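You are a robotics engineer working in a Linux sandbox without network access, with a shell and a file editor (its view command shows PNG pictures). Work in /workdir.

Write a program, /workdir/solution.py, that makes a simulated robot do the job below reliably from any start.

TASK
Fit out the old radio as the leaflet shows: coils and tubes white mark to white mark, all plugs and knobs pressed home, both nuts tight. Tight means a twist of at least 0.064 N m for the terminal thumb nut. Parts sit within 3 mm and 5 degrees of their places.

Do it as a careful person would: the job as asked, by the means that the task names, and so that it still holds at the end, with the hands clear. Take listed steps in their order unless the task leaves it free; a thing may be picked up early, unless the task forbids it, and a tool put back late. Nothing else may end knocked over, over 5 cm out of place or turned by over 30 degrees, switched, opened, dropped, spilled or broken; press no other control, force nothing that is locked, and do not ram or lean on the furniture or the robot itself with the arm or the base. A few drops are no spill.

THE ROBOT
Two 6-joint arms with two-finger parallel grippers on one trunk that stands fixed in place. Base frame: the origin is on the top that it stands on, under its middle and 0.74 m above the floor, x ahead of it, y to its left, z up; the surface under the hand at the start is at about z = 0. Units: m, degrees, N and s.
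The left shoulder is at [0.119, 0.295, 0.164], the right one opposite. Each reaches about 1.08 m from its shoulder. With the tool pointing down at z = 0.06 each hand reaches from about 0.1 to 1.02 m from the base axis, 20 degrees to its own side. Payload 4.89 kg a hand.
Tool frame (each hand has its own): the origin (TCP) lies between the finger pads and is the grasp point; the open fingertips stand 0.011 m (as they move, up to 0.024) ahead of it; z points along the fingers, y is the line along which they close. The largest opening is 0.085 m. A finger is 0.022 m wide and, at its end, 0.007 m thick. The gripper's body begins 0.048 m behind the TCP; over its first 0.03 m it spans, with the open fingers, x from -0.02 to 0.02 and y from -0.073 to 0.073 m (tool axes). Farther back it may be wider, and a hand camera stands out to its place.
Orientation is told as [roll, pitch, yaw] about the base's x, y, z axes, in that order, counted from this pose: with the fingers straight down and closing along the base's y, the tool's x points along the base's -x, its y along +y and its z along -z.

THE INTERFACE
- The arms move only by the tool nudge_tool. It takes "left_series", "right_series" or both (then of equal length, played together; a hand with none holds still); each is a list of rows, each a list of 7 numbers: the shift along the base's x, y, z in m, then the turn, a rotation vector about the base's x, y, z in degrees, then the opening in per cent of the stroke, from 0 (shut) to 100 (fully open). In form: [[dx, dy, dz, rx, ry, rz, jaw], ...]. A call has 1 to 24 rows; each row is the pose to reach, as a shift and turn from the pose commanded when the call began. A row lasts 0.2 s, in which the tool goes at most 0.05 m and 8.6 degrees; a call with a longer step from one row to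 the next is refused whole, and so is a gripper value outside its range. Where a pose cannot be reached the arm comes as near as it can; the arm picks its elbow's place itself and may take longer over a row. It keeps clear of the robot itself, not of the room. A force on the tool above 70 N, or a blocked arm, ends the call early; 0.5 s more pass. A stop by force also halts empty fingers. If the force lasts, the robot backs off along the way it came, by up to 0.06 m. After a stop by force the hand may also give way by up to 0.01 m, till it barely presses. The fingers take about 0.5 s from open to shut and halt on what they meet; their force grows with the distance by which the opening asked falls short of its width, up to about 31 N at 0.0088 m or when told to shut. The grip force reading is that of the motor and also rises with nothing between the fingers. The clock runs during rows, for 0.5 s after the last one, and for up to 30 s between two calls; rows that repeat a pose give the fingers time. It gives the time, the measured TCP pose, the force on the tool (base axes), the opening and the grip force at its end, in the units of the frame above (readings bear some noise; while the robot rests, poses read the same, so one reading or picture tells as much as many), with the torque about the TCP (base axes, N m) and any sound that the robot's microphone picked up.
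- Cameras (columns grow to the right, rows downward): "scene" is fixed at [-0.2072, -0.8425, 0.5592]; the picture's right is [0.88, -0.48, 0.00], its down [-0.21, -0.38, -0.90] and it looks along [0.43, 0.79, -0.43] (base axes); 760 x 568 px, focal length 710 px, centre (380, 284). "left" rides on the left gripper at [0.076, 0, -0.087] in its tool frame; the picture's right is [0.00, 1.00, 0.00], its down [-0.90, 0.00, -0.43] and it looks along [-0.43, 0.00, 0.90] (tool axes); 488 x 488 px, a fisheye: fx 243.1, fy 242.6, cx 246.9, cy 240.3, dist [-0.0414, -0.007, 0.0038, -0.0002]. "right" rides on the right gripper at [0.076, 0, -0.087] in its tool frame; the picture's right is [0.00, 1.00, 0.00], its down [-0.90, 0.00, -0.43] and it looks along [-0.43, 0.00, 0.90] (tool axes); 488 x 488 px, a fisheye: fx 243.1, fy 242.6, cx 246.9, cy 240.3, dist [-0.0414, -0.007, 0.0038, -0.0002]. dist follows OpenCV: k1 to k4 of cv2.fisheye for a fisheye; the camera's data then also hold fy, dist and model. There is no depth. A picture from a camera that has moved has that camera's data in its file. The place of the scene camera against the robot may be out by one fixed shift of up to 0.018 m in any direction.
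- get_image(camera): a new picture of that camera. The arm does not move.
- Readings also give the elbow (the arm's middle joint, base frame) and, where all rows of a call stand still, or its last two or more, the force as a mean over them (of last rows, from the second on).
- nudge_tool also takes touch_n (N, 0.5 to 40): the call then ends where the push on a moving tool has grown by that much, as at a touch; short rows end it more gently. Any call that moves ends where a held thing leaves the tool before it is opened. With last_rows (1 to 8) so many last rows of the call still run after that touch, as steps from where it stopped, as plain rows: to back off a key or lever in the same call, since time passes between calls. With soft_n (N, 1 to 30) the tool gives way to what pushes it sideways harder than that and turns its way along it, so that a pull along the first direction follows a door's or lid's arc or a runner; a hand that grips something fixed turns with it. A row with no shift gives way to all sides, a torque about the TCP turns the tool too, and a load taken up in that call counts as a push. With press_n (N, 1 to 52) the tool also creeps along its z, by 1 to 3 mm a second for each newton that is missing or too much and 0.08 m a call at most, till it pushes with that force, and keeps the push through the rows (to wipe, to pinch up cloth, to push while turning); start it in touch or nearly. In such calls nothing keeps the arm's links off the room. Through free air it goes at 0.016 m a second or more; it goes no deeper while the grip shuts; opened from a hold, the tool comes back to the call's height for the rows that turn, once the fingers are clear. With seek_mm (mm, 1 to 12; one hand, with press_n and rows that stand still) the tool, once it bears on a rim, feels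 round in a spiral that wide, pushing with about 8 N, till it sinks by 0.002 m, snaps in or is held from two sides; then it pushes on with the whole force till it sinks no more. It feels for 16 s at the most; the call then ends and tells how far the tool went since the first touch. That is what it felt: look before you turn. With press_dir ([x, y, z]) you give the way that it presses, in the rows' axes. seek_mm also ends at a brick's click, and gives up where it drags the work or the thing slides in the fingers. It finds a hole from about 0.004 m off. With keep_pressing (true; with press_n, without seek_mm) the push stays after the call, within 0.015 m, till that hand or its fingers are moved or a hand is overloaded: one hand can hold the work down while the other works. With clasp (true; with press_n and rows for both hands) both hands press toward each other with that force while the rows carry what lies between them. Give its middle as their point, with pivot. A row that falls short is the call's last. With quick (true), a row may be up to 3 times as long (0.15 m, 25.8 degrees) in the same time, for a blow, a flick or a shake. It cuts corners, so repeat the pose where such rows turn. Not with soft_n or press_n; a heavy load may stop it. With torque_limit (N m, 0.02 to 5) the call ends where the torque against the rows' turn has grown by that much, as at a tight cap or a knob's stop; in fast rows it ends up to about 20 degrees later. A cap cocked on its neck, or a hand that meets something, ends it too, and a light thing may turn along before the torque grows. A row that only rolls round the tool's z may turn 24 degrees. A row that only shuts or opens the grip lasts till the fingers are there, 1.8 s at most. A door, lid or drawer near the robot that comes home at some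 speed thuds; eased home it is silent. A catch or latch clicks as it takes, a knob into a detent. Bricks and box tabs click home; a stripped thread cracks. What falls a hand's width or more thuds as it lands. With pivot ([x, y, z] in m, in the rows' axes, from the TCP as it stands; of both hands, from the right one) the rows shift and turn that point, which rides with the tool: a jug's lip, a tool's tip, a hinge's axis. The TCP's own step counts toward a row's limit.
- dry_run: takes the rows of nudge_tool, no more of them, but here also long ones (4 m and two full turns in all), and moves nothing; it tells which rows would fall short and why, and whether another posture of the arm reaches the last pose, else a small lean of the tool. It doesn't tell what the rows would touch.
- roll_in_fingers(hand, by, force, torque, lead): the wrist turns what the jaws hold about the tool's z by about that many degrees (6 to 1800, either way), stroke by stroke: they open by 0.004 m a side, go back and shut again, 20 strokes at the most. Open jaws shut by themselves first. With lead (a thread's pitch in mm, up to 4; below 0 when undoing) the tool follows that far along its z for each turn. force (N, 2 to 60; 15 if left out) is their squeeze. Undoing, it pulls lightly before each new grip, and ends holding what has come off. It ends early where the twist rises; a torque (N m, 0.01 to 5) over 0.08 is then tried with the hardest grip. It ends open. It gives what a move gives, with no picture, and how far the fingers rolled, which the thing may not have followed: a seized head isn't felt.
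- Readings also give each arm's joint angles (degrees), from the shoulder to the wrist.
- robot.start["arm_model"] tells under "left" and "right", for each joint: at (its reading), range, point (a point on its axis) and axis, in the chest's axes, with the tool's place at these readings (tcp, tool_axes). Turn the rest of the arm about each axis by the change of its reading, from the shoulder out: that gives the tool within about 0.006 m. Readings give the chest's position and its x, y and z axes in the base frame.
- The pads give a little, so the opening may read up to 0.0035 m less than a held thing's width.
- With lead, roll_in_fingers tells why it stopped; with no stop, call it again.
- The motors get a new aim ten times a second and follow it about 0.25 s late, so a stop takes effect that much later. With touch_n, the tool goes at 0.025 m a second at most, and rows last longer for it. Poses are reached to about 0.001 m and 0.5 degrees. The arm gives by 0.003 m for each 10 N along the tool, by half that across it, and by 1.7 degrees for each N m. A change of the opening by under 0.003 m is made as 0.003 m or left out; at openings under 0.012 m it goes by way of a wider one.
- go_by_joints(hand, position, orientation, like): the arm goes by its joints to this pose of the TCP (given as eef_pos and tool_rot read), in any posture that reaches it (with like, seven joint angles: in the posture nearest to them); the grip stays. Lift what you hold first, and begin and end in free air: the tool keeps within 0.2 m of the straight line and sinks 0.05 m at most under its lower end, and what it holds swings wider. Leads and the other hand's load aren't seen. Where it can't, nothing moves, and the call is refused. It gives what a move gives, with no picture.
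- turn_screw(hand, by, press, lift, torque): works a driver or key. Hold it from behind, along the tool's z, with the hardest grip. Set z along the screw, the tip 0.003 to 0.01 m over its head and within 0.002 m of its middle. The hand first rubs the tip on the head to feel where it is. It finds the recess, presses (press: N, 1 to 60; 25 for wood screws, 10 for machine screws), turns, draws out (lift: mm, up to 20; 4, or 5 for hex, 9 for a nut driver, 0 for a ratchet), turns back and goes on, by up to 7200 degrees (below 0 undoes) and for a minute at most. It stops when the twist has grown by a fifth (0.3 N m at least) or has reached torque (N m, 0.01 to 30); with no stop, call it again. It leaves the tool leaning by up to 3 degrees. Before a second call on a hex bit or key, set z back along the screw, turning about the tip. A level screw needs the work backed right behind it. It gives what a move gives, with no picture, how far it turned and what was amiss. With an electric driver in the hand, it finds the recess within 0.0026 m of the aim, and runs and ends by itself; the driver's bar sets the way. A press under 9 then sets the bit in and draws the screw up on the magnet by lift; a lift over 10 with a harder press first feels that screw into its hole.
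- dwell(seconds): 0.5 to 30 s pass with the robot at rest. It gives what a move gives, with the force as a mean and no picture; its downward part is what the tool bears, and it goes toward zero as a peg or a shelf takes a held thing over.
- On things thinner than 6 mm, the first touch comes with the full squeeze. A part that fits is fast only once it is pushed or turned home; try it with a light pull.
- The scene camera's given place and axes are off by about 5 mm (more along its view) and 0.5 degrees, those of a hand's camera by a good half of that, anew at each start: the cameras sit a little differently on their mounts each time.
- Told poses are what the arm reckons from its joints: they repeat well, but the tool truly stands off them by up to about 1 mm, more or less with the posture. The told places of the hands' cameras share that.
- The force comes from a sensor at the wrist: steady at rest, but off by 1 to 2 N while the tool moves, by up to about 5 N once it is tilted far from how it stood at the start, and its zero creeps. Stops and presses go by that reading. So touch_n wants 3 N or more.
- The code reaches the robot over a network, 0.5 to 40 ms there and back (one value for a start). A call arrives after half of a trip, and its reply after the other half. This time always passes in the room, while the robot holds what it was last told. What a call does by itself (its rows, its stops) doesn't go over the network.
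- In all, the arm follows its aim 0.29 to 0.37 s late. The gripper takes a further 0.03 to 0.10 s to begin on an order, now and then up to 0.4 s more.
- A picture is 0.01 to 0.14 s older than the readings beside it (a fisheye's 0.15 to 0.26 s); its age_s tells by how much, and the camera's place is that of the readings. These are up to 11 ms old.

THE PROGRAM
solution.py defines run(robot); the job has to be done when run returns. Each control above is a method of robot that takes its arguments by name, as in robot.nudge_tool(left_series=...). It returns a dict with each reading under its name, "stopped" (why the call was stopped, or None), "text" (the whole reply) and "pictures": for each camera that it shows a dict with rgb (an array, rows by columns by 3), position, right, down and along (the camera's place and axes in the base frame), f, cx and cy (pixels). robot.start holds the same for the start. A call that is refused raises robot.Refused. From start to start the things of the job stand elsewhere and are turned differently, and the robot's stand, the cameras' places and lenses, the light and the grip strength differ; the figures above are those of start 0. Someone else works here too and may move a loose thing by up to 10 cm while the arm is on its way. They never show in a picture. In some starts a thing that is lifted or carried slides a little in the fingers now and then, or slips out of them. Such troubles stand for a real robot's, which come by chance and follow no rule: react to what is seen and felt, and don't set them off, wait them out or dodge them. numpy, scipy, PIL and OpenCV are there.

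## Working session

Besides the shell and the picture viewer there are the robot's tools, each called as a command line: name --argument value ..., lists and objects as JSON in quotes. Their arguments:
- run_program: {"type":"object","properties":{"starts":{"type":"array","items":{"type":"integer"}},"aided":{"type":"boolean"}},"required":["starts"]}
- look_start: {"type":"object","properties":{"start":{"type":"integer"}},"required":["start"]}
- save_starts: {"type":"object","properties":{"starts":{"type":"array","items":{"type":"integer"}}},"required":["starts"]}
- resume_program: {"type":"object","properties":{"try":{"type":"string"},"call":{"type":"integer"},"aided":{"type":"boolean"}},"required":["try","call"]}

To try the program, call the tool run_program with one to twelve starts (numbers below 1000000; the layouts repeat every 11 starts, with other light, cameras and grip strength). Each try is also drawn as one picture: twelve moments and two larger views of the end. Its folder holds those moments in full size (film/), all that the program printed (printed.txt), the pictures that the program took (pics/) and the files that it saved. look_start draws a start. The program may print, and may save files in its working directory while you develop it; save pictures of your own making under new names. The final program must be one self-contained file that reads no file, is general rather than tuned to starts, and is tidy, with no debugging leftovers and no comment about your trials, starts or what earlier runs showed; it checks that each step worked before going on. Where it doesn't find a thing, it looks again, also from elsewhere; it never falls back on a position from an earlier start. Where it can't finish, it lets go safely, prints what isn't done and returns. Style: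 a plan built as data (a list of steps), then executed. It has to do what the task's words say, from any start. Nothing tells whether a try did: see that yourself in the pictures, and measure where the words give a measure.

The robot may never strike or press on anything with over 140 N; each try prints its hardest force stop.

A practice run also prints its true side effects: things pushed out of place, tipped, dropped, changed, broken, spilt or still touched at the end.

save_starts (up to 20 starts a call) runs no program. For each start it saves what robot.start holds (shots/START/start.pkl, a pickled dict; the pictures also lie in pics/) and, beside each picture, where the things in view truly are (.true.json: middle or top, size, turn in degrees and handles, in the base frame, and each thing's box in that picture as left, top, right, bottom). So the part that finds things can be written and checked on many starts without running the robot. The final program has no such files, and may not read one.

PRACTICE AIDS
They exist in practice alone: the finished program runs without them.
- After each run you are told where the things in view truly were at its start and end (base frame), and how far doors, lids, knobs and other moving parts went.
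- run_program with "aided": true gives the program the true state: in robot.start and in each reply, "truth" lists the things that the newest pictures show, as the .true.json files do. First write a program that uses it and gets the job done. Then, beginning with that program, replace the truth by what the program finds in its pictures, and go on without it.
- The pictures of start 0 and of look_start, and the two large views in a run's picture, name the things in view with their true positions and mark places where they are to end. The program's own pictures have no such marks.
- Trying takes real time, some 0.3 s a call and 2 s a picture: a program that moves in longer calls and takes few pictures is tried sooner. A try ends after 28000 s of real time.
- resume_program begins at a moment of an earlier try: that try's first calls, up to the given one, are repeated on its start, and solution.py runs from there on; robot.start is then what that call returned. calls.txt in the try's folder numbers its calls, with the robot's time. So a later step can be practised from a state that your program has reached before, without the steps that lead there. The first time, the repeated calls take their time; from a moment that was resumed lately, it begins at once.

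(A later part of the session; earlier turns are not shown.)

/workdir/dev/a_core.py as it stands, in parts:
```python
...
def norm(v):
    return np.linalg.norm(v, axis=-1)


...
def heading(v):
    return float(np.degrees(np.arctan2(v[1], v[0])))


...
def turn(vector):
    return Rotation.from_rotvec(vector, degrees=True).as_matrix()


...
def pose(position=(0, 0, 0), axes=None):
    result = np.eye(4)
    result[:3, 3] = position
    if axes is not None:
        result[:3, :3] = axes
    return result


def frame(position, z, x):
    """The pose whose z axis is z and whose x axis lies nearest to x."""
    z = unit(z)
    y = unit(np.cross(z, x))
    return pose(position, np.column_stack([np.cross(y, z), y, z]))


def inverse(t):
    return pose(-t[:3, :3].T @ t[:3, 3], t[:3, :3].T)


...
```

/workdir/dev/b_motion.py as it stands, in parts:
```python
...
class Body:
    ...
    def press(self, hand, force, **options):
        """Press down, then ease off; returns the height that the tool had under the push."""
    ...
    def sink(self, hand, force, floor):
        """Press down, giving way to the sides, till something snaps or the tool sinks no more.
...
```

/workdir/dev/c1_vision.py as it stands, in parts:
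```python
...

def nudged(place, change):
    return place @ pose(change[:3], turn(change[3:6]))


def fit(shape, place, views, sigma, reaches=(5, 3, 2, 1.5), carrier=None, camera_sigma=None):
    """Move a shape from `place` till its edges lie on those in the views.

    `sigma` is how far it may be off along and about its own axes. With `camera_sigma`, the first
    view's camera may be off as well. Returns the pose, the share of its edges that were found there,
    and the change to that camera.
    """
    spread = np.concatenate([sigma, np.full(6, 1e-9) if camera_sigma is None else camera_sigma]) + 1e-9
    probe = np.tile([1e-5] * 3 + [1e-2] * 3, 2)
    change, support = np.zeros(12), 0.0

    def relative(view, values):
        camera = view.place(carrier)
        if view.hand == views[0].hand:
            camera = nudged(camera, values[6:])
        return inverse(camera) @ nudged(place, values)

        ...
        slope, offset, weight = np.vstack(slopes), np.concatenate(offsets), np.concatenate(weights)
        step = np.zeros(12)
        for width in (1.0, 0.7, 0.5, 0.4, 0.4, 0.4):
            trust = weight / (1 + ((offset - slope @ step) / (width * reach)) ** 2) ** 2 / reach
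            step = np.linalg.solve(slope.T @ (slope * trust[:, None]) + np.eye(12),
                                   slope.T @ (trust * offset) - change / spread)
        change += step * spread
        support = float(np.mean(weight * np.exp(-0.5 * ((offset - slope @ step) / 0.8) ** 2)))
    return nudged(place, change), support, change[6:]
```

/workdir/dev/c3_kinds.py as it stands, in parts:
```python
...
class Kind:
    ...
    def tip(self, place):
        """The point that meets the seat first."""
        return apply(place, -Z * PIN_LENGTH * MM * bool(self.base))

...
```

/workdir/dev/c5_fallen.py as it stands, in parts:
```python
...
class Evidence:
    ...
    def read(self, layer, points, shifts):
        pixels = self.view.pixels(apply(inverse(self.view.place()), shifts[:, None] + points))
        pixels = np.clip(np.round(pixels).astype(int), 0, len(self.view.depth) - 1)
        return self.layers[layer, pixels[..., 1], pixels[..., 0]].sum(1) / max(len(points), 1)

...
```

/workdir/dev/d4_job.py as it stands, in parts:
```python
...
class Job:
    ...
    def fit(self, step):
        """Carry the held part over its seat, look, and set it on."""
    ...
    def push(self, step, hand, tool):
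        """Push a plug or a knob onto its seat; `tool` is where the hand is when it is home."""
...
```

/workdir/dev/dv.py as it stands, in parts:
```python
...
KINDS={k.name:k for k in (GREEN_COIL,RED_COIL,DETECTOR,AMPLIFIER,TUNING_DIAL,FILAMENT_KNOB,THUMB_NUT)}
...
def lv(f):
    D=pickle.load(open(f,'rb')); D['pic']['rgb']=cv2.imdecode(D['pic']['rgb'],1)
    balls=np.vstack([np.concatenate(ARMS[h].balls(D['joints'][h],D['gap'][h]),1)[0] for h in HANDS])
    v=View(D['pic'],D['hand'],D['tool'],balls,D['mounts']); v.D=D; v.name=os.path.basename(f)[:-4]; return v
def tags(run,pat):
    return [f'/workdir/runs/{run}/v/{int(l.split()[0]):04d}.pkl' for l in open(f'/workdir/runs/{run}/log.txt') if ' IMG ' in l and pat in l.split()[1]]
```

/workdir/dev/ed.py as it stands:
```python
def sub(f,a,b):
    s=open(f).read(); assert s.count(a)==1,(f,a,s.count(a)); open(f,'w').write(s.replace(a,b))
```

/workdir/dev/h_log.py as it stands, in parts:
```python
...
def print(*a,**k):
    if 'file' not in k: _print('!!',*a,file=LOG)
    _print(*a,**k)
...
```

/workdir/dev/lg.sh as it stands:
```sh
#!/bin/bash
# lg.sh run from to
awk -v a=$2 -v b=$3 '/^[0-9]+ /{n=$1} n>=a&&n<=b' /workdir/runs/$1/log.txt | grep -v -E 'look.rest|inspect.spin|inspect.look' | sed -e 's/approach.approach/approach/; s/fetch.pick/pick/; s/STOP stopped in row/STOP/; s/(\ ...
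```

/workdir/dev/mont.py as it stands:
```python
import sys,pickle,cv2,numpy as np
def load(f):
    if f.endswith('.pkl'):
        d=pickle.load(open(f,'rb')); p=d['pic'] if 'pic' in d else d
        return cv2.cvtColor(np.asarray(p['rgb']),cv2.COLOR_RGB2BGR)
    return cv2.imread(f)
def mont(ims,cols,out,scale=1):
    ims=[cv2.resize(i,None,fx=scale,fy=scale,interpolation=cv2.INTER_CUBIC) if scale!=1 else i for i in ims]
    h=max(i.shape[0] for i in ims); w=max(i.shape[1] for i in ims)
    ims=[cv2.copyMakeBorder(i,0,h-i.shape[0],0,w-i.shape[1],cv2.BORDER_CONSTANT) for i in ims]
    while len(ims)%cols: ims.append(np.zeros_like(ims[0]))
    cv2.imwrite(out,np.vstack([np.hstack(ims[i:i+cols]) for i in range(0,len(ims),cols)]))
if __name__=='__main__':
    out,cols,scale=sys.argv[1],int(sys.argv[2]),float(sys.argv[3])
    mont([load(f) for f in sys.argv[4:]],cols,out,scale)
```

```bash
cd /workdir; dev/lg.sh 017_start44 95 330 200 | grep -v -E 'show|drive|settle' | head -90
```

```text
95 inspect.glide l t=130.1 [329.2, 63.9, 279.0] [-0.4, -43.9, -88.9] F [0.4, -1.7, 1.8] g 85.1 0.0    
   fit inspect sup 0.44 d [-0.0, -0.1, 0.0] [-0.3, -0.0, 1.3] cam [-0.24, 0.39, -1.05, -0.01, 0.0, -0.01]
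   hold right amplifier tube fit [1.1, -0.1, 64.9] axis [-0.027, -0.01, -1.0] x -73.3
98 fit.look IMG right
   fit fit.refit_radio sup 0.70 d [-0.0, 0.3, 0.0] [-0.0, -0.0, -0.1] cam 
   fit fit.check_grip.refit sup 0.66 d [3.6, 0.1, 2.9] [1.7, -3.7, 0.0] cam 
!! amplifier tube in socket 2: it has moved in the fingers
   fit inspect sup 0.46 d [0.2, 1.6, -1.3] [0.7, 0.4, 0.0] cam [-0.16, 0.49, -0.59, -0.02, -0.01, 0.03]
125 inspect.glide l t=160.5 [329.5, 65.2, 277.7] [0.2, -45.0, -89.9] F [0.3, -1.4, 1.9] g 85.1 0.0    
   fit inspect sup 0.42 d [-0.5, -0.2, 0.0] [-0.2, 0.2, 0.5] cam [-0.52, 0.45, -0.88, -0.01, -0.01, -0.0]
   hold right amplifier tube fit [0.6, -3.9, 63.3] axis [-0.005, 0.053, -0.999] x -73.8
128 fit.look IMG right
   fit fit.refit_radio sup 0.66 d [-0.1, -0.3, 0.1] [-0.0, -0.0, -0.0] cam 
   fit fit.check_grip.refit sup 0.50 d [-0.2, -0.1, 0.1] [3.6, 1.0, 0.0] cam 
   home tool [153.7, -111.0, 104.5]
132 fit.push.feel r t=169.0 [153.8, -110.9, 123.5] [2.9, -0.3, 95.4] F [-0.5, -0.5, 0.7] g 35.2 28.5 {'touch_n': 5} STOP 4 : touch
133 fit.push.sink.press.rest r t=172.1 [155.8, -110.2, 122.8] [3.8, -0.3, 95.2] F [-0.8, -1.7, 29.3] g 35.2 29.2 {'press_n': 28.0, 'press_dir': [0, 0, -1], 'soft_n': 2}   
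134 fit.push.sink.press r t=173.0 [153.3, -111.7, 123.6] [4.3, -0.1, 95.2] F [-0.1, -0.3, 0.0] g 35.2 29.1    
135 fit.push.press.rest r t=190.3 [155.8, -110.3, 117.4] [4.8, 0.0, 93.7] F [1.4, 1.2, 5.3] g 35.2 28.7 {'press_n': 9, 'press_dir': [0, 0, -1], 'seek_mm': 3}   the right tool went since the first touc
136 fit.push.press r t=191.2 [155.6, -110.7, 117.8] [4.7, -0.2, 93.1] F [2.0, 2.0, 1.6] g 35.2 28.8    
137 fit.push.sink.press.rest r t=194.3 [155.6, -110.8, 108.7] [5.6, -0.5, 93.6] F [-3.1, -1.2, 29.0] g 35.2 28.8 {'press_n': 28.0, 'press_dir': [0, 0, -1], 'soft_n': 2}  snap 
138 fit.push.sink.press r t=195.2 [155.1, -111.4, 108.6] [5.2, -0.7, 93.6] F [4.0, 3.2, 0.1] g 35.2 28.8    
139 fit.push.held_down r t=197.1 [155.4, -111.6, 116.3] [5.5, -0.3, 93.6] F [2.3, 1.5, -0.7] g 35.2 29.0 {'touch_n': 5}   
140 fit.glide r t=199.0 [154.7, -112.2, 157.8] [5.8, -0.1, 93.6] F [-0.1, -0.3, -0.2] g 35.2 28.0   pop 
!! amplifier tube in socket 2: it does not go on its seat
   fit inspect sup 0.67 d [2.0, -5.1, -3.8] [-2.7, -2.5, -0.0] cam [-0.54, 0.8, -0.45, -0.04, -0.01, 0.02]
167 inspect.glide l t=224.8 [329.3, 65.2, 278.1] [0.2, -45.0, -89.9] F [-0.2, -1.4, 1.8] g 85.1 0.2    
   fit inspect sup 0.68 d [0.2, 0.1, -0.2] [0.1, -0.1, 3.1] cam [-0.5, 0.65, -0.27, -0.04, -0.02, 0.02]
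   hold right amplifier tube fit [6.1, -4.8, 67.2] axis [-0.063, 0.084, -0.994] x -74.9
170 fit.look IMG right
   fit fit.refit_radio sup 0.69 d [0.0, 0.2, -0.0] [-0.0, -0.0, -0.0] cam 
   fit fit.check_grip.refit sup 0.47 d [-1.2, -0.1, -0.2] [3.3, 1.7, 0.0] cam 
   home tool [154.7, -109.3, 108.7]
174 fit.push.feel r t=233.6 [155.0, -109.0, 125.7] [4.8, -3.6, 93.7] F [-0.5, -0.2, 0.9] g 35.2 29.3 {'touch_n': 5} STOP 5 : touch
175 fit.push.sink.press.rest r t=236.7 [155.6, -108.4, 125.7] [5.3, -3.5, 93.7] F [-0.9, -0.4, 27.4] g 35.2 28.5 {'press_n': 28.0, 'press_dir': [0, 0, -1], 'soft_n': 2}   
176 fit.push.sink.press r t=237.6 [153.8, -110.1, 125.8] [5.7, -3.1, 93.7] F [0.3, -0.3, -0.1] g 35.2 29.1    
177 fit.push.press.rest r t=254.9 [154.4, -111.9, 123.5] [5.7, -2.7, 93.0] F [1.0, 2.1, 8.8] g 35.2 29.1 {'press_n': 9, 'press_dir': [0, 0, -1], 'seek_mm': 3}   the right tool went since the first tou
178 fit.push.press r t=255.8 [154.2, -112.7, 124.1] [5.7, -3.0, 94.0] F [0.1, 1.6, 0.3] g 35.2 27.9    
179 fit.push.sink.press.rest r t=258.9 [155.8, -107.4, 121.9] [7.2, -0.7, 94.0] F [-0.6, 5.3, 29.1] g 35.2 28.9 {'press_n': 28.0, 'press_dir': [0, 0, -1], 'soft_n': 2}   
180 fit.push.sink.press r t=259.8 [154.3, -109.6, 123.0] [7.0, -0.9, 94.2] F [2.1, 2.3, -0.2] g 35.2 28.8    
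181 fit.push.sink.press.rest r t=262.9 [155.6, -102.6, 119.6] [7.5, 0.2, 93.4] F [-0.4, 7.1, 25.4] g 35.2 28.8 {'press_n': 28.0, 'press_dir': [0, 0, -1], 'soft_n': 2}   
182 fit.push.sink.press r t=263.8 [154.8, -105.2, 120.5] [7.0, 0.0, 93.5] F [3.2, 3.3, 0.1] g 35.2 28.7    
183 fit.push.sink.press.rest r t=266.9 [156.1, -96.5, 116.3] [8.1, 0.3, 92.9] F [-0.7, 4.8, 27.0] g 35.2 29.6 {'press_n': 28.0, 'press_dir': [0, 0, -1], 'soft_n': 2}   
184 fit.push.sink.press r t=267.8 [155.5, -99.1, 117.2] [7.6, 0.1, 93.3] F [2.6, 2.6, -0.1] g 35.2 28.8    
185 fit.push.held_down r t=269.7 [154.0, -99.7, 124.4] [8.2, 0.6, 93.3] F [0.3, -0.4, -0.6] g 35.2 29.1 {'touch_n': 5}   
186 fit.glide r t=271.6 [153.9, -99.9, 164.8] [8.2, 0.5, 93.3] F [-0.6, -0.3, -0.5] g 35.2 28.5    
!! amplifier tube in socket 2: it does not go on its seat
   fit inspect sup 0.31 d [1.4, -1.6, -0.5] [-0.5, -1.5, -0.0] cam [-0.5, -0.02, 0.1, -0.0, -0.0, -0.01]
!! amplifier tube in socket 2: its white mark was not found
   fit inspect sup 0.64 d [2.3, -9.8, 0.4] [-9.2, -2.6, -0.0] cam [-0.53, 0.03, -0.68, -0.02, -0.01, 0.0]
232 inspect.glide l t=316.3 [327.5, 63.2, 287.8] [0.2, -39.3, -88.9] F [0.5, -1.4, 1.7] g 85.1 0.1    
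   fit inspect sup 0.67 d [0.1, -0.0, 0.0] [-0.1, -0.0, 2.8] cam [-0.5, 0.08, -0.46, -0.03, -0.01, 0.0]
   hold right amplifier tube fit [16.2, -4.5, 66.1] axis [-0.23, 0.084, -0.969] x -76.0
235 fit.look IMG right
   fit fit.refit_radio sup 0.74 d [0.0, 0.2, -0.2] [-0.0, -0.0, -0.1] cam 
   fit fit.check_grip.refit sup 0.66 d [-0.7, -0.0, 0.3] [0.6, 1.2, 0.0] cam 
   home tool [154.9, -110.6, 109.1]
239 fit.push.feel r t=325.9 [155.1, -111.0, 117.6] [4.8, -13.5, 93.2] F [0.0, -0.2, 0.4] g 35.2 28.9 {'touch_n': 5} STOP 9 : touch
240 fit.push.sink.press.rest r t=329.0 [155.1, -111.0, 109.4] [5.0, -13.5, 93.1] F [-0.6, -2.2, 26.0] g 35.2 28.7 {'press_n': 28.0, 'press_dir': [0, 0, -1], 'soft_n': 2}  snap 
241 fit.push.sink.press r t=329.9 [154.8, -111.4, 109.6] [4.7, -13.4, 93.1] F [4.5, 4.1, 0.3] g 35.2 29.0    
242 fit.push.withdraw.grip.rest r t=331.8 [154.9, -111.6, 109.6] [4.7, -13.4, 93.1] F [-0.3, 0.1, 0.1] g 44.9 0.2    
243 fit.push.withdraw.glide r t=333.3 [153.1, -112.8, 174.9] [5.7, -12.6, 92.9] F [-0.2, -0.8, -0.5] g 44.9 0.1    
===== amplifier tube in socket 6 wall 616
   grasp amplifier tube left direct at [462.2, 182.3, 16.5] tilt 2 w 30.2 spare 0.016
246 pick.approach.look IMG left
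   fit pick.approach.confirm.fit_resting sup 0.63 d [-0.0, 0.3, 0.2] [0.4, 0.0, 0.0] cam 
250 pick.feel l t=343.4 [498.1, 189.6, 26.5] [0.1, -2.0, -168.4] F [-0.2, -0.5, -0.1] g 46.0 0.0 {'touch_n': 6}   
251 pick.shut.grip.rest l t=345.4 [498.1, 189.7, 26.5] [0.1, -2.0, -168.4] F [-0.4, -0.7, 0.0] g 30.4 28.6    
   hold left amplifier tube hand over [9.0, -0.0, 11.3] axis [-1.0, 0.0, -0.0] x -0.0
252 pick.glide l t=347.1 [500.5, 190.0, 91.6] [-0.1, -2.2, -168.5] F [0.3, 0.0, -1.3] g 30.4 28.9    
256 hand_over.look IMG left
258 hand_over.look IMG right
   fit hand_over.locate.refit sup 0.59 d [0.9, -0.3, 0.2] [0.2, -1.0, 0.0] cam 
259 hand_over.glide r t=356.5 [328.3, -90.1, 288.7] [0.9, -45.0, 89.7] F [-2.1, -0.8, 1.2] g 57.6 0.0    
260 hand_over.feel r t=359.6 [328.8, -46.9, 246.8] [0.9, -45.0, 89.7] F [-1.3, -0.5, 0.5] g 57.6 0.2 {'touch_n': 7}   
261 hand_over.shut.grip.rest r t=361.1 [328.8, -47.0, 246.8] [0.8, -45.0, 89.7] F [0.0, -0.8, 0.5] g 35.2 28.8    
   hold right amplifier tube inspect [-1.5, -0.0, 65.9] axis [0.015, 0.0, -1.0] x 0.0
262 hand_over.grip.rest l t=362.6 [329.7, 2.0, 214.4] [0.4, -45.1, -90.6] F [1.0, -0.9, 2.8] g 58.1 0.0    
263 hand_over.glide l t=363.9 [329.9, 29.6, 242.9] [0.4, -45.1, -90.6] F [0.1, -1.0, 2.0] g 58.1 0.0    
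   fit inspect sup 0.68 d [0.1, 1.3, -0.1] [0.7, -1.0, -0.0] cam [-0.27, 0.2, -0.36, -0.03, -0.01, 0.02]
289 inspect.glide l t=387.6 [326.5, 64.5, 280.1] [0.1, -44.2, -89.3] F [-0.1, -1.3, 2.6] g 85.1 0.0    
   fit inspect sup 0.56 d [0.0, 0.0, -0.0] [0.1, -0.1, 2.4] cam [-0.26, 0.2, -0.39, -0.03, -0.01, 0.02]
   hold right amplifier tube fit [-1.4, -1.3, 66.0] axis [-0.0, 0.015, -1.0] x -76.4
293 fit.look IMG right
   fit fit.refit_radio sup 0.76 d [-0.3, 0.5, 0.0] [-0.0, -0.0, 0.0] cam 
   fit fit.check_grip.refit sup 0.49 d [1.9, 0.0, 0.3] [-0.4, -2.2, 0.0] cam 
   home tool [196.4, 106.9, 107.0]
297 fit.push.feel r t=399.4 [195.9, 106.8, 121.6] [0.7, -0.1, 92.3] F [-0.7, -0.8, 1.4] g 35.2 28.8 {'touch_n': 5} STOP 6 : touch
298 fit.push.sink.press.rest r t=402.5 [196.5, 109.4, 121.2] [1.0, -0.6, 92.3] F [-0.2, 0.8, 27.5] g 35.2 28.8 {'press_n': 28.0, 'press_dir': [0, 0, -1], 'soft_n': 2}   
299 fit.push.sink.press r t=403.4 [196.1, 107.2, 121.2] [1.1, -0.2, 92.3] F [-0.1, 1.7, 4.4] g 35.2 28.8    
```

```bash
cd /workdir/dev; cat > s8.py <<'E'
from dv import *
slack=[0.0015]*3+[0.1]*3
for run in sorted(glob.glob('/workdir/runs/016_start3[3-7]')+glob.glob('/workdir/runs/017_*')):
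    fs=tags(os.path.basename(run),'inspect.show'); groups=[]
    for f in fs:
        n=int(f[-8:-4])
        if groups and n-groups[-1][-1][0]<=4 and len(groups[-1])<8: groups[-1].append((n,f))
        else: groups.append([(n,f)])
    for g in groups:
        if len(g)<8: continue
        vs=[lv(f) for _,f in g]; hand,kn,grip,_=vs[0].D['hold']; k=KINDS[kn]
        for i in range(2): grip,s0,_=fit(k.shape,grip,vs[:6],[0.003,0.003,0.004,4,4,0],(8,5,3,2,1.5),hand,slack)
        (a,sa,_),(b,sb,_)=(fit(k.shape,grip,some,[0.003,0.003,0.004,4,4,0],(8,5,3,2,1.5),hand,slack) for some in (vs[:4],vs[4:]))
        print(os.path.basename(run),g[0][0],kn[:5],f'{s0:.2f} {sa:.2f} {sb:.2f}',((k.tip(a)-k.tip(b))*1000).round(1),round(norm(k.tip(a)-k.tip(b))*1000,1),flush=True)
E
python3 s8.py
```

```text
016_start33 76 green 0.66 0.68 0.66 [ 0.  -0.1 -0. ] 0.1
016_start33 136 red c 0.79 0.79 0.66 [ 0.3 -2.   0.3] 2.1
016_start33 207 detec 0.71 0.73 0.71 [-0.1 -0.3  0.3] 0.5
016_start33 267 ampli 0.63 0.64 0.67 [ 0.1  0.5 -0.1] 0.5
016_start33 326 ampli 0.49 0.59 0.65 [-0.   5.1  0.6] 5.1
016_start33 357 ampli 0.66 0.67 0.68 [-0.2  0.7 -0.1] 0.7
016_start33 420 ampli 0.64 0.63 0.64 [ 0.   0.3 -0.1] 0.4
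016_start34 75 green 0.67 0.67 0.66 [0.  0.1 0.1] 0.1
016_start34 152 red c 0.72 0.73 0.70 [-0.2  0.   0.2] 0.3
016_start34 215 detec 0.66 0.65 0.60 [-0.   0.6  0. ] 0.6
016_start34 276 ampli 0.65 0.65 0.64 [-0.   0.2  0.2] 0.3
016_start34 337 ampli 0.64 0.66 0.66 [-0.2  0.5 -0.3] 0.6
016_start34 400 ampli 0.65 0.66 0.65 [0.5 0.3 0.1] 0.6
016_start35 95 green 0.62 0.64 0.62 [ 1.  -0.8  0.3] 1.4
016_start35 154 red c 0.73 0.73 0.75 [ 0.  -0.2 -0.1] 0.2
016_start35 231 detec 0.62 0.62 0.62 [0.1 0.4 0. ] 0.4
016_start35 291 ampli 0.64 0.64 0.67 [0.1 0.9 0.2] 1.0
016_start35 352 ampli 0.66 0.66 0.68 [0.5 0.8 0. ] 0.9
016_start35 413 ampli 0.70 0.70 0.70 [-0.1 -0.3 -0.4] 0.4
016_start36 75 green 0.56 0.58 0.57 [1.1 0.1 0.6] 1.3
016_start36 136 red c 0.57 0.58 0.63 [ 0.7 -0.  -0.2] 0.8
016_start36 197 detec 0.54 0.54 0.57 [ 0.5  0.3 -0.1] 0.6
016_start36 258 ampli 0.63 0.63 0.62 [ 0.4  0.6 -0.1] 0.7
016_start36 320 ampli 0.62 0.61 0.66 [0.4 0.5 0. ] 0.6
016_start36 383 ampli 0.67 0.71 0.63 [ 0.2 -0.2  0.3] 0.4
016_start37 76 green 0.74 0.76 0.74 [ 0.1 -0.2 -0.1] 0.2
016_start37 138 red c 0.71 0.72 0.72 [ 0.4 -0.1  0. ] 0.4
016_start37 199 detec 0.69 0.70 0.71 [0.  0.3 0.1] 0.3
016_start37 279 ampli 0.70 0.70 0.71 [0.1 0.1 0. ] 0.1
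016_start37 356 ampli 0.70 0.69 0.74 [-0.1  0.6  0. ] 0.6
016_start37 438 ampli 0.69 0.68 0.68 [ 0.3  0.3 -0. ] 0.5
017_start44 73 ampli 0.52 0.63 0.68 [0.3 5.7 1.2] 5.8
017_start44 103 ampli 0.46 0.55 0.71 [-1.6  0.4 -3.8] 4.2
017_start44 145 ampli 0.67 0.66 0.69 [0.1 0.6 0. ] 0.6
017_start44 191 ampli 0.32 0.62 0.57 [ 2.7 -0.5 -0.4] 2.7
017_start44 267 ampli 0.68 0.68 0.52 [ 0.2  0.1 -0. ] 0.3
017_start44 347 ampli 0.69 0.71 0.71 [ 0.2 -0.2 -0.1] 0.3
017_start44 391 ampli 0.70 0.71 0.73 [ 0.  0. -0.] 0.0
017_start45 73 green 0.66 0.68 0.56 [ 0.4 -1.4 -0.2] 1.5
017_start45 136 ampli 0.68 0.69 0.70 [-0.   0.5 -0.1] 0.5
017_start45 197 detec 0.63 0.63 0.63 [0.1 0.1 0. ] 0.2
017_start46 74 ampli 0.64 0.62 0.66 [0.3 0.3 0. ] 0.4
017_start46 149 detec 0.59 0.59 0.59 [0.2 0.4 0. ] 0.4
017_start46 209 ampli 0.62 0.63 0.55 [ 0.3  0.1 -0.1] 0.4
017_start46 240 ampli 0.63 0.65 0.59 [ 0.5  0.1 -0.2] 0.5
017_start49 73 ampli 0.65 0.64 0.67 [-0.1  0.6 -0.2] 0.6
017_start50 72 red c 0.76 0.76 0.75 [ 0.2  0.  -0.1] 0.3
017_start50 133 ampli 0.64 0.65 0.65 [ 0.2  0.6 -0.3] 0.7
017_start52 72 ampli 0.59 0.60 0.55 [ 0.5  1.7 -0.7] 1.9
017_start52 103 ampli 0.53 0.52 0.59 [-0.8  0.1  0.8] 1.1
017_start53 72 ampli 0.63 0.63 0.67 [ 0.2  0.5 -0.2] 0.6
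017_start53 131 ampli 0.65 0.64 0.70 [0.3 0.5 0.2] 0.7
017_start54 72 green 0.70 0.72 0.69 [ 0.3  0.1 -0.1] 0.3
017_start54 139 detec 0.73 0.74 0.72 [ 0.1  0.1 -0. ] 0.2
```

```bash
cd /workdir/dev; cat > s9.py <<'E'
from dv import *
import re
for run in sorted(glob.glob('/workdir/runs/016_*')+glob.glob('/workdir/runs/017_*')):
    name=os.path.basename(run); L=open(run+'/log.txt').read().split('\n')
    for f in tags(name,'fit.look'):
        v=lv(f)
        if not v.D['hold']: continue
        hand,kn,grip,_=v.D['hold']; k=KINDS[kn]
        if not k.base: continue
        g0=frame(grip[:3,3],grip[:3,2],X)
        g,s,_=fit(k.shape,g0,[v],[0.003,0.003,0.003,4,4,0],(9,6,4,3,2,1.5),hand)
        i=next(i for i,l in enumerate(L) if l.startswith(str(int(v.name))+' ')); ev=''; home=None
        for l in L[i+1:i+25]:
            if l.startswith('=====') or ' IMG ' in l: break
            if 'home tool' in l: home=float(l.split(',')[-1][:-1])
            if l.startswith('!!'): ev+=' !!'+l[-20:]
            m=re.match(r'\d+ fit.push.(feel|sink.press.rest|press.rest) . t=\S+ \[(.*?), (.*?), (.*?)\]',l)
            if m: ev+=f" {m[1][0]}{float(m[4])-home:.1f}"+('*' if 'snap' in l else '')
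        print(name[4:],v.name,kn[:5],f'{s:.2f}',((k.tip(g)-k.tip(g0))*1000).round(1),round(heading(grip[:3,0])),ev,flush=True)
E
python3 s9.py
```

```text
start33 0101 green 0.63 [ 0.6 -0.3 -0.4] -80  f10.2 s-0.6*
start33 0162 red c 0.64 [-4.1  0.8  0.1] -78  f14.4 s13.2 s11.8 s10.4 p2.4 s-4.6*
start33 0233 detec 0.71 [ 1.7 -0.4 -4. ] -61  f11.9 s-0.8*
start33 0292 ampli 0.62 [ 1.2 -0.5 -2.9] -76  f12.3 s0.7*
start33 0352 ampli 0.62 [ 1.9 -4.5 -2.3] -76  !!moved in the fingers
start33 0383 ampli 0.61 [ 1.4  0.6 -1.7] -76  f10.8 s1.1*
start33 0446 ampli 0.60 [ 1.8  0.3 -3. ] -58  f12.2 s10.8 s5.5 s-0.9*
start34 0101 green 0.52 [ 0.8 -0.2 -0.1] -78  f11.7 s0.3*
start34 0178 red c 0.45 [ 0.2 -1.  -1.5] -79  f9.9 s-0.2*
start34 0241 detec 0.51 [ 0.4  0.7 -1.9] 54  f11.9 s0.5*
start34 0302 ampli 0.52 [0.6 0.9 0.3] -75  f12.3 s1.5*
start34 0363 ampli 0.53 [ 1.   0.5 -3.1] -76  f12.7 s1.2*
start34 0425 ampli 0.45 [-2.3  1.1 -2. ] -58  f11.7 s1.9*
start35 0120 green 0.64 [-0.2 -0.7 -0.6] -79  f9.4 s0.8*
start35 0179 red c 0.64 [0.2 0.  0.1] -79  f12.6 s0.7*
start35 0256 detec 0.60 [ 0.9 -0.3 -0.6] -45  f12.3 s1.1*
start35 0316 ampli 0.65 [ 1.1  0.4 -1.9] -76  f13.5 s2.1*
start35 0378 ampli 0.62 [ 1.9  0.5 -1.6] -76  f13.1 s1.9*
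start35 0438 ampli 0.62 [ 2.2 -0.3 -2.2] -57  f12.3 s1.4*
start36 0101 green 0.55 [-0.6 -0.3  0. ] 12  f12.0 s2.3*
start36 0162 red c 0.54 [ 0.2 -0.4  0.6] -78  f9.6 s1.2*
start36 0223 detec 0.52 [ 1.7  0.  -3.7] -75  f9.0 s1.4*
start36 0283 ampli 0.57 [ 1.6 -0.5 -2.2] -77  f12.0 s2.6*
start36 0346 ampli 0.53 [-0.1  1.1  0.3] -75  f11.9 s2.5*
start36 0408 ampli 0.48 [ 0.7  1.7 -2.5] -76  f10.1 s2.0*
start37 0101 green 0.61 [-0.2  0.1  0.7] -78  f11.0 s0.7*
start37 0164 red c 0.62 [-0.2  0.   0.5] -77  f12.1 s0.3*
start37 0225 detec 0.53 [ 1.3  0.  -3.1] -75  f12.1 s0.7*
start37 0305 ampli 0.69 [ 2.1  0.6 -2.7] -104  f11.8 s1.0*
start37 0382 ampli 0.67 [ 1.   0.2 -2. ] -75  f10.9 s1.5*
start37 0464 ampli 0.54 [ 1.   0.1 -1.2] -134  f12.1 s1.1*
start39 0149 green 0.69 [ 0.5 -0.2  1.2] 103  f9.8 s1.5*
start39 0212 red c 0.67 [0.8 0.6 0. ] -78  f12.5 s1.0*
start39 0273 detec 0.55 [ 1.5  0.  -3.7] -75  f12.0 s0.7*
start39 0334 ampli 0.65 [ 2.4 -0.1 -1.5] -77  f13.8 s2.4*
start39 0397 ampli 0.63 [ 5.7  0.9 -1.1] -73  f14.9 s14.5 p6.4 s0.9*
start39 0463 ampli 0.66 [ 1.7  0.4 -2.6] -76  f13.3 s1.8*
start40 0102 green 0.42 [ 5.6 -5.8  0.3] -80  f13.3 s13.2 p13.4 s13.3 !!s not go on its seat
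start40 0146 green 0.24 [ 2.4 -2.5 -0.4] -79  f13.4 s13.3 p13.5 s13.2 !!s not go on its seat
start40 0190 green 0.39 [ 6.5 -5.7  0.1] -79  f13.8 s13.7 p13.6 s13.5 !!s not go on its seat
start40 0234 green 0.30 [ 7.  -2.3 -4.3] -79  f13.7 s13.6 p13.8 s13.6 !!s not go on its seat
start40 0278 green 0.27 [ 2.6 -1.8 -1.4] -79  f13.6 s13.4 p13.7 s13.5 !!s not go on its seat
start40 0322 green 0.25 [ 3.4 -2.6 -3.1] -79  f13.3 s13.3 p13.1 s13.1 !!s not go on its seat
start40 0366 green 0.23 [ 3.  -2.6 -1.7] -79  f13.6 s13.5 p13.5 s13.3 !!s not go on its seat
start40 0410 green 0.35 [ 7.3 -4.8 -0.7] -79  f13.7 s13.6 p13.8 s13.4 !!s not go on its seat
start40 0454 green 0.27 [ 2.   1.3 -0.6] -79  f13.8 s13.7 p13.7 s13.6 !!s not go on its seat
start40 0498 green 0.29 [1.  1.5 0.3] -79  f13.1 s13.0 p13.2 s13.2 !!s not go on its seat
start41 0102 green 0.63 [ 1.   0.4 -0.6] -75  f11.9 s0.0*
start41 0163 red c 0.55 [ 3.6 -0.5 -2.8] -79  f14.3 s13.8 p5.7 s0.5*
start41 0229 detec 0.62 [ 2.   0.2 -3.2] -90  f10.4 s1.1*
start41 0291 ampli 0.65 [ 2.9 -0.8 -2.6] -74  f11.9 s1.4*
start41 0352 ampli 0.61 [ 2.3 -0.5 -2.3] -76  f13.3 s2.4*
start41 0413 ampli 0.62 [ 2.2  0.5 -2.3] -94  f13.4 s2.2*
start42 0101 green 0.28 [-0.4  0.5 -0.2] -79  f14.1 s13.5 p12.8 s12.1 !!s not go on its seat
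start42 0145 green 0.27 [1.7 0.2 0.7] -78  f13.5 s13.2 p12.2 s11.5 !!s not go on its seat
start42 0189 green 0.29 [ 2.  -0.2  1.6] -79  f13.7 s13.6 p13.5 s13.1 !!s not go on its seat
start42 0233 green 0.32 [2.4 0.3 0.8] -78  f13.7 s13.4 p13.3 s12.7 !!s not go on its seat
start42 0277 green 0.32 [-0.1  1.4  2. ] -79  f13.5 s13.0 p13.4 s12.1 s11.6 !!s not go on its seat
start42 0323 green 0.32 [3.  1.1 1.8] -79  f13.5 s13.3 p12.6 s11.8 !!s not go on its seat
start42 0367 green 0.40 [3.5 2.  0.1] -79  !!moved in the fingers
start42 0400 green 0.30 [1.2 1.8 1.2] -79  f14.0 s14.0 p13.9 s13.8 !!s not go on its seat
start42 0444 green 0.36 [-1.1  4.3  1. ] -78  !!moved in the fingers
start42 0476 green 0.36 [ 2.1  3.2 -0.7] -79  f13.0 s12.9 p13.0 s12.8 !!s not go on its seat
start43 0101 green 0.55 [ 1.2 -0.3 -0.6] -78  f11.9 s-0.4*
start43 0164 red c 0.68 [ 0.7 -0.  -0.7] -9  f11.6 s-0.2*
start43 0228 detec 0.65 [ 1.3  0.8 -3.4] -76  f11.7 s-0.1*
start43 0307 ampli 0.57 [ 1.6 -0.4 -2.8] -76  f10.4 s0.9*
start43 0369 ampli 0.60 [ 1.4 -0.2 -2.4] -50  f12.8 s1.4*
start43 0431 ampli 0.61 [ 1.5  0.7 -3.4] -91  f12.0 s0.8*
start44 0098 ampli 0.67 [-0.1 -4.6 -2.8] -73  !!moved in the fingers
start44 0128 ampli 0.62 [ 3.5 -0.1  2.1] -74  f19.0 s18.3 p12.9 s4.2* !!s not go on its seat
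start44 0170 ampli 0.69 [ 4.7  0.3 -1.2] -75  f17.0 s17.0 p14.8 s13.2 s10.9 s7.6 !!s not go on its seat
start44 0235 ampli 0.63 [ 0.1  0.6 -2.5] -76  f8.5 s0.3*
start44 0293 ampli 0.59 [-2.4 -2.8 -0.9] -76  f14.6 s14.2 p6.7 s1.1*
start44 0372 ampli 0.62 [ 2.2  3.  -3.6] -73  f13.3 s12.9 p12.4 s11.9 s11.2 !!s not go on its seat
start44 0416 ampli 0.64 [ 2.7  0.1 -3. ] -75  f8.0 s0.4*
start45 0099 green 0.58 [-5.3 -0.5  1. ] -78  f15.8 s15.2 p7.7 s2.4*
start45 0162 ampli 0.59 [ 0.9  0.3 -1.2] -75  f12.5 s2.5*
start45 0223 detec 0.57 [ 1.5 -0.5 -1.7] 47  f12.7 s1.2*
start46 0100 ampli 0.56 [ 0.9  0.3 -0.4] -76  f12.7 s2.0*
start46 0174 detec 0.63 [ 0.9 -0.1 -1.5] -43  f11.8 s1.3*
start46 0235 ampli 0.54 [ 2.1 -4.7 -0.6] -76  !!moved in the fingers
start46 0266 ampli 0.53 [0.7 1.  0.3] -75  f9.9 s1.9*
start49 0099 ampli 0.53 [ 2.1  0.7 -1.8] -75  f12.4 s0.8*
start50 0099 red c 0.52 [ 0.7  0.7 -2.6] -81  f11.8 s0.1*
start50 0159 ampli 0.53 [ 0.8 -0.9 -1.5] -76  f10.5 s0.9*
start52 0098 ampli 0.56 [ 1.5 -3.5 -1.9] -78  !!moved in the fingers
start52 0128 ampli 0.53 [1.1 1.  0.1] -78  f12.7 s1.4*
start53 0098 ampli 0.45 [ 1.   1.3 -1.3] -76  f10.9 s1.5*
start53 0157 ampli 0.45 [ 1.9  0.2 -1.7] -75  f12.5 s1.9*
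start54 0099 green 0.57 [ 6.1  0.4 -1.7] -79  f14.0 s13.4 p5.6 s0.2*
start54 0166 detec 0.62 [ 1.6  0.1 -3.2] -76  f10.1 s0.4*
```

```bash
cd /workdir/dev; cat > p1.py <<'E'
from ed import sub
sub('c1_vision.py','''def nudged(place, change):
    return place @ pose(change[:3], turn(change[3:6]))
''','''def nudged(place, change, pivot=(0, 0, 0)):
    return place @ pose(change[:3] + pivot, turn(change[3:6])) @ pose(np.negative(pivot))
''')
sub('c1_vision.py','carrier=None, camera_sigma=None):','carrier=None, camera_sigma=None, pivot=(0, 0, 0)):')
sub('c1_vision.py','''    `sigma` is how far it may be off along and about its own axes. With `camera_sigma`, the first
    view's camera may be off as well. Returns the pose, the share of its edges that were found there,
    and the change to that camera.
''','''    `sigma` is how far it may be off along its own axes and about them, at its `pivot`. With
    `camera_sigma`, the first view's camera may be off as well. Returns the pose, the share of its
    edges that were found there, and the change to that camera.
''')
sub('c1_vision.py','inverse(camera) @ nudged(place, values)','inverse(camera) @ nudged(place, values, pivot)')
sub('c1_vision.py','return nudged(place, change), support','return nudged(place, change, pivot), support')
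E
PYTHONPATH=. python3 p1.py
sed -e 's/g,s,_=fit(k.shape,g0,\[v\].*/g,s,_=fit(k.shape,g0,[v],[0.0002,0.0002,0.002,4,4,0],(9,6,4,3,2,1.5),hand,pivot=Z*((0.012*Z-grip[:3,3])@grip[:3,2]))/' -e "s/if not v.D\['hold'\]: continue/if not v.D['hold'] or name[-2:] in ('40','42'): continue/" s9.py > s10.py; python3 s10.py
```

```text
start33 0101 green 0.63 [ 0.3 -0.2 -0.2] -80  f10.2 s-0.6*
start33 0162 red c 0.54 [-1.5  0.3 -0.8] -78  f14.4 s13.2 s11.8 s10.4 p2.4 s-4.6*
start33 0233 detec 0.57 [ 2.7 -0.8 -1.7] -61  f11.9 s-0.8*
start33 0292 ampli 0.58 [-0.2  0.3  1.3] -76  f12.3 s0.7*
start33 0352 ampli 0.59 [ 2.4 -4.6 -1.7] -76  !!moved in the fingers
start33 0383 ampli 0.52 [0.8 0.1 0.4] -76  f10.8 s1.1*
start33 0446 ampli 0.49 [ 3.8  0.1 -0.9] -58  f12.2 s10.8 s5.5 s-0.9*
start34 0101 green 0.49 [ 0.6 -0.3  0.2] -78  f11.7 s0.3*
start34 0178 red c 0.53 [ 0.6 -0.4 -0. ] -79  f9.9 s-0.2*
start34 0241 detec 0.51 [3.2 0.3 0.5] 54  f11.9 s0.5*
start34 0302 ampli 0.51 [0.4 0.9 1.3] -75  f12.3 s1.5*
start34 0363 ampli 0.47 [0.5 0.9 1.3] -76  f12.7 s1.2*
start34 0425 ampli 0.43 [-2.2  1.4  0.9] -58  f11.7 s1.9*
start35 0120 green 0.63 [ 0.7 -0.6  0.2] -79  f9.4 s0.8*
start35 0179 red c 0.64 [0.2 0.  0.1] -79  f12.6 s0.7*
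start35 0256 detec 0.54 [ 1.2  0.5 -1. ] -45  f12.3 s1.1*
start35 0316 ampli 0.45 [1.1 1.1 0.1] -76  f13.5 s2.1*
start35 0378 ampli 0.52 [ 3.3 -0.3  0.1] -76  f13.1 s1.9*
start35 0438 ampli 0.50 [ 3.   0.1 -0.2] -57  f12.3 s1.4*
start36 0101 green 0.58 [ 0.4 -0.1  1.3] 12  f12.0 s2.3*
start36 0162 red c 0.53 [ 0.1 -0.2  0.6] -78  f9.6 s1.2*
start36 0223 detec 0.41 [ 4.  -0.8 -0.4] -75  f9.0 s1.4*
start36 0283 ampli 0.39 [0.6 0.3 0.6] -77  f12.0 s2.6*
start36 0346 ampli 0.41 [ 2.4 -1.3  0.5] -75  f11.9 s2.5*
start36 0408 ampli 0.38 [ 1.   1.4 -0.5] -76  f10.1 s2.0*
start37 0101 green 0.61 [0.  0.1 0.4] -78  f11.0 s0.7*
start37 0164 red c 0.61 [ 0.  -0.   0.2] -77  f12.1 s0.3*
start37 0225 detec 0.42 [ 0.8  1.  -0.5] -75  f12.1 s0.7*
start37 0305 ampli 0.52 [1.8 0.7 0.8] -104  f11.8 s1.0*
start37 0382 ampli 0.59 [-0.2  0.5  2.2] -75  f10.9 s1.5*
start37 0464 ampli 0.40 [ 1.8 -0.2 -0.4] -134  f12.1 s1.1*
start39 0149 green 0.64 [ 0.4 -0.2  1.2] 103  f9.8 s1.5*
start39 0212 red c 0.66 [0.6 0.5 0.4] -78  f12.5 s1.0*
start39 0273 detec 0.45 [ 0.2  1.3 -1.1] -75  f12.0 s0.7*
start39 0334 ampli 0.57 [ 4.  -0.1  0.7] -77  f13.8 s2.4*
start39 0397 ampli 0.41 [ 3.7  0.2 -0.2] -73  f14.9 s14.5 p6.4 s0.9*
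start39 0463 ampli 0.53 [3.7 1.1 0.3] -76  f13.3 s1.8*
start41 0102 green 0.62 [ 0.8  0.4 -0.3] -75  f11.9 s0.0*
start41 0163 red c 0.65 [ 3.  -0.4  1. ] -79  f14.3 s13.8 p5.7 s0.5*
start41 0229 detec 0.47 [0.7 0.1 1. ] -90  f10.4 s1.1*
start41 0291 ampli 0.45 [ 2.5 -0.8  0.1] -74  f11.9 s1.4*
start41 0352 ampli 0.57 [0.6 1.2 1.1] -76  f13.3 s2.4*
start41 0413 ampli 0.50 [1.8 1.5 0.4] -94  f13.4 s2.2*
start43 0101 green 0.54 [ 0.3 -0.  -0.2] -78  f11.9 s-0.4*
start43 0164 red c 0.68 [ 0.7 -0.  -0.6] -9  f11.6 s-0.2*
start43 0228 detec 0.59 [0.1 1.2 0.5] -76  f11.7 s-0.1*
start43 0307 ampli 0.50 [ 0.2 -0.8  1.3] -76  f10.4 s0.9*
start43 0369 ampli 0.53 [ 1.  -0.3  1.2] -50  f12.8 s1.4*
start43 0431 ampli 0.57 [-0.2  0.3  1.3] -91  f12.0 s0.8*
start44 0098 ampli 0.62 [-0.9 -4.8 -0.3] -73  !!moved in the fingers
start44 0128 ampli 0.46 [ 2.9 -0.3  4.8] -74  f19.0 s18.3 p12.9 s4.2* !!s not go on its seat
start44 0170 ampli 0.54 [4.6 0.6 1.8] -75  f17.0 s17.0 p14.8 s13.2 s10.9 s7.6 !!s not go on its seat
start44 0235 ampli 0.61 [-0.5  0.8  0.5] -76  f8.5 s0.3*
start44 0293 ampli 0.58 [-2.6 -2.9 -0.2] -76  f14.6 s14.2 p6.7 s1.1*
start44 0372 ampli 0.52 [2.5 3.3 0.2] -73  f13.3 s12.9 p12.4 s11.9 s11.2 !!s not go on its seat
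start44 0416 ampli 0.53 [2.7 1.3 0.6] -75  f8.0 s0.4*
start45 0099 green 0.60 [-5.5 -0.7 -0.4] -78  f15.8 s15.2 p7.7 s2.4*
start45 0162 ampli 0.47 [ 1.4  0.4 -0.4] -75  f12.5 s2.5*
start45 0223 detec 0.53 [ 1.7 -0.1 -1.3] 47  f12.7 s1.2*
start46 0100 ampli 0.48 [4.  0.5 0.6] -76  f12.7 s2.0*
start46 0174 detec 0.49 [ 0.7  0.1 -0.1] -43  f11.8 s1.3*
start46 0235 ampli 0.43 [ 4.3 -4.8 -0.9] -76  !!moved in the fingers
start46 0266 ampli 0.49 [0.7 1.1 2.2] -75  f9.9 s1.9*
start49 0099 ampli 0.39 [ 1.   0.4 -1.1] -75  f12.4 s0.8*
start50 0099 red c 0.64 [ 0.7  0.1 -0.1] -81  f11.8 s0.1*
start50 0159 ampli 0.43 [ 3.8  0.5 -0.4] -76  f10.5 s0.9*
start52 0098 ampli 0.52 [ 1.9 -3.7  0.5] -78  !!moved in the fingers
start52 0128 ampli 0.50 [1.7 1.1 1. ] -78  f12.7 s1.4*
start53 0098 ampli 0.41 [0.3 1.2 2. ] -76  f10.9 s1.5*
start53 0157 ampli 0.43 [1.5 1.1 1.8] -75  f12.5 s1.9*
start54 0099 green 0.50 [ 6.8 -0.3  0.8] -79  f14.0 s13.4 p5.6 s0.2*
start54 0166 detec 0.55 [ 0.1 -1.3  0.8] -76  f10.1 s0.4*
```

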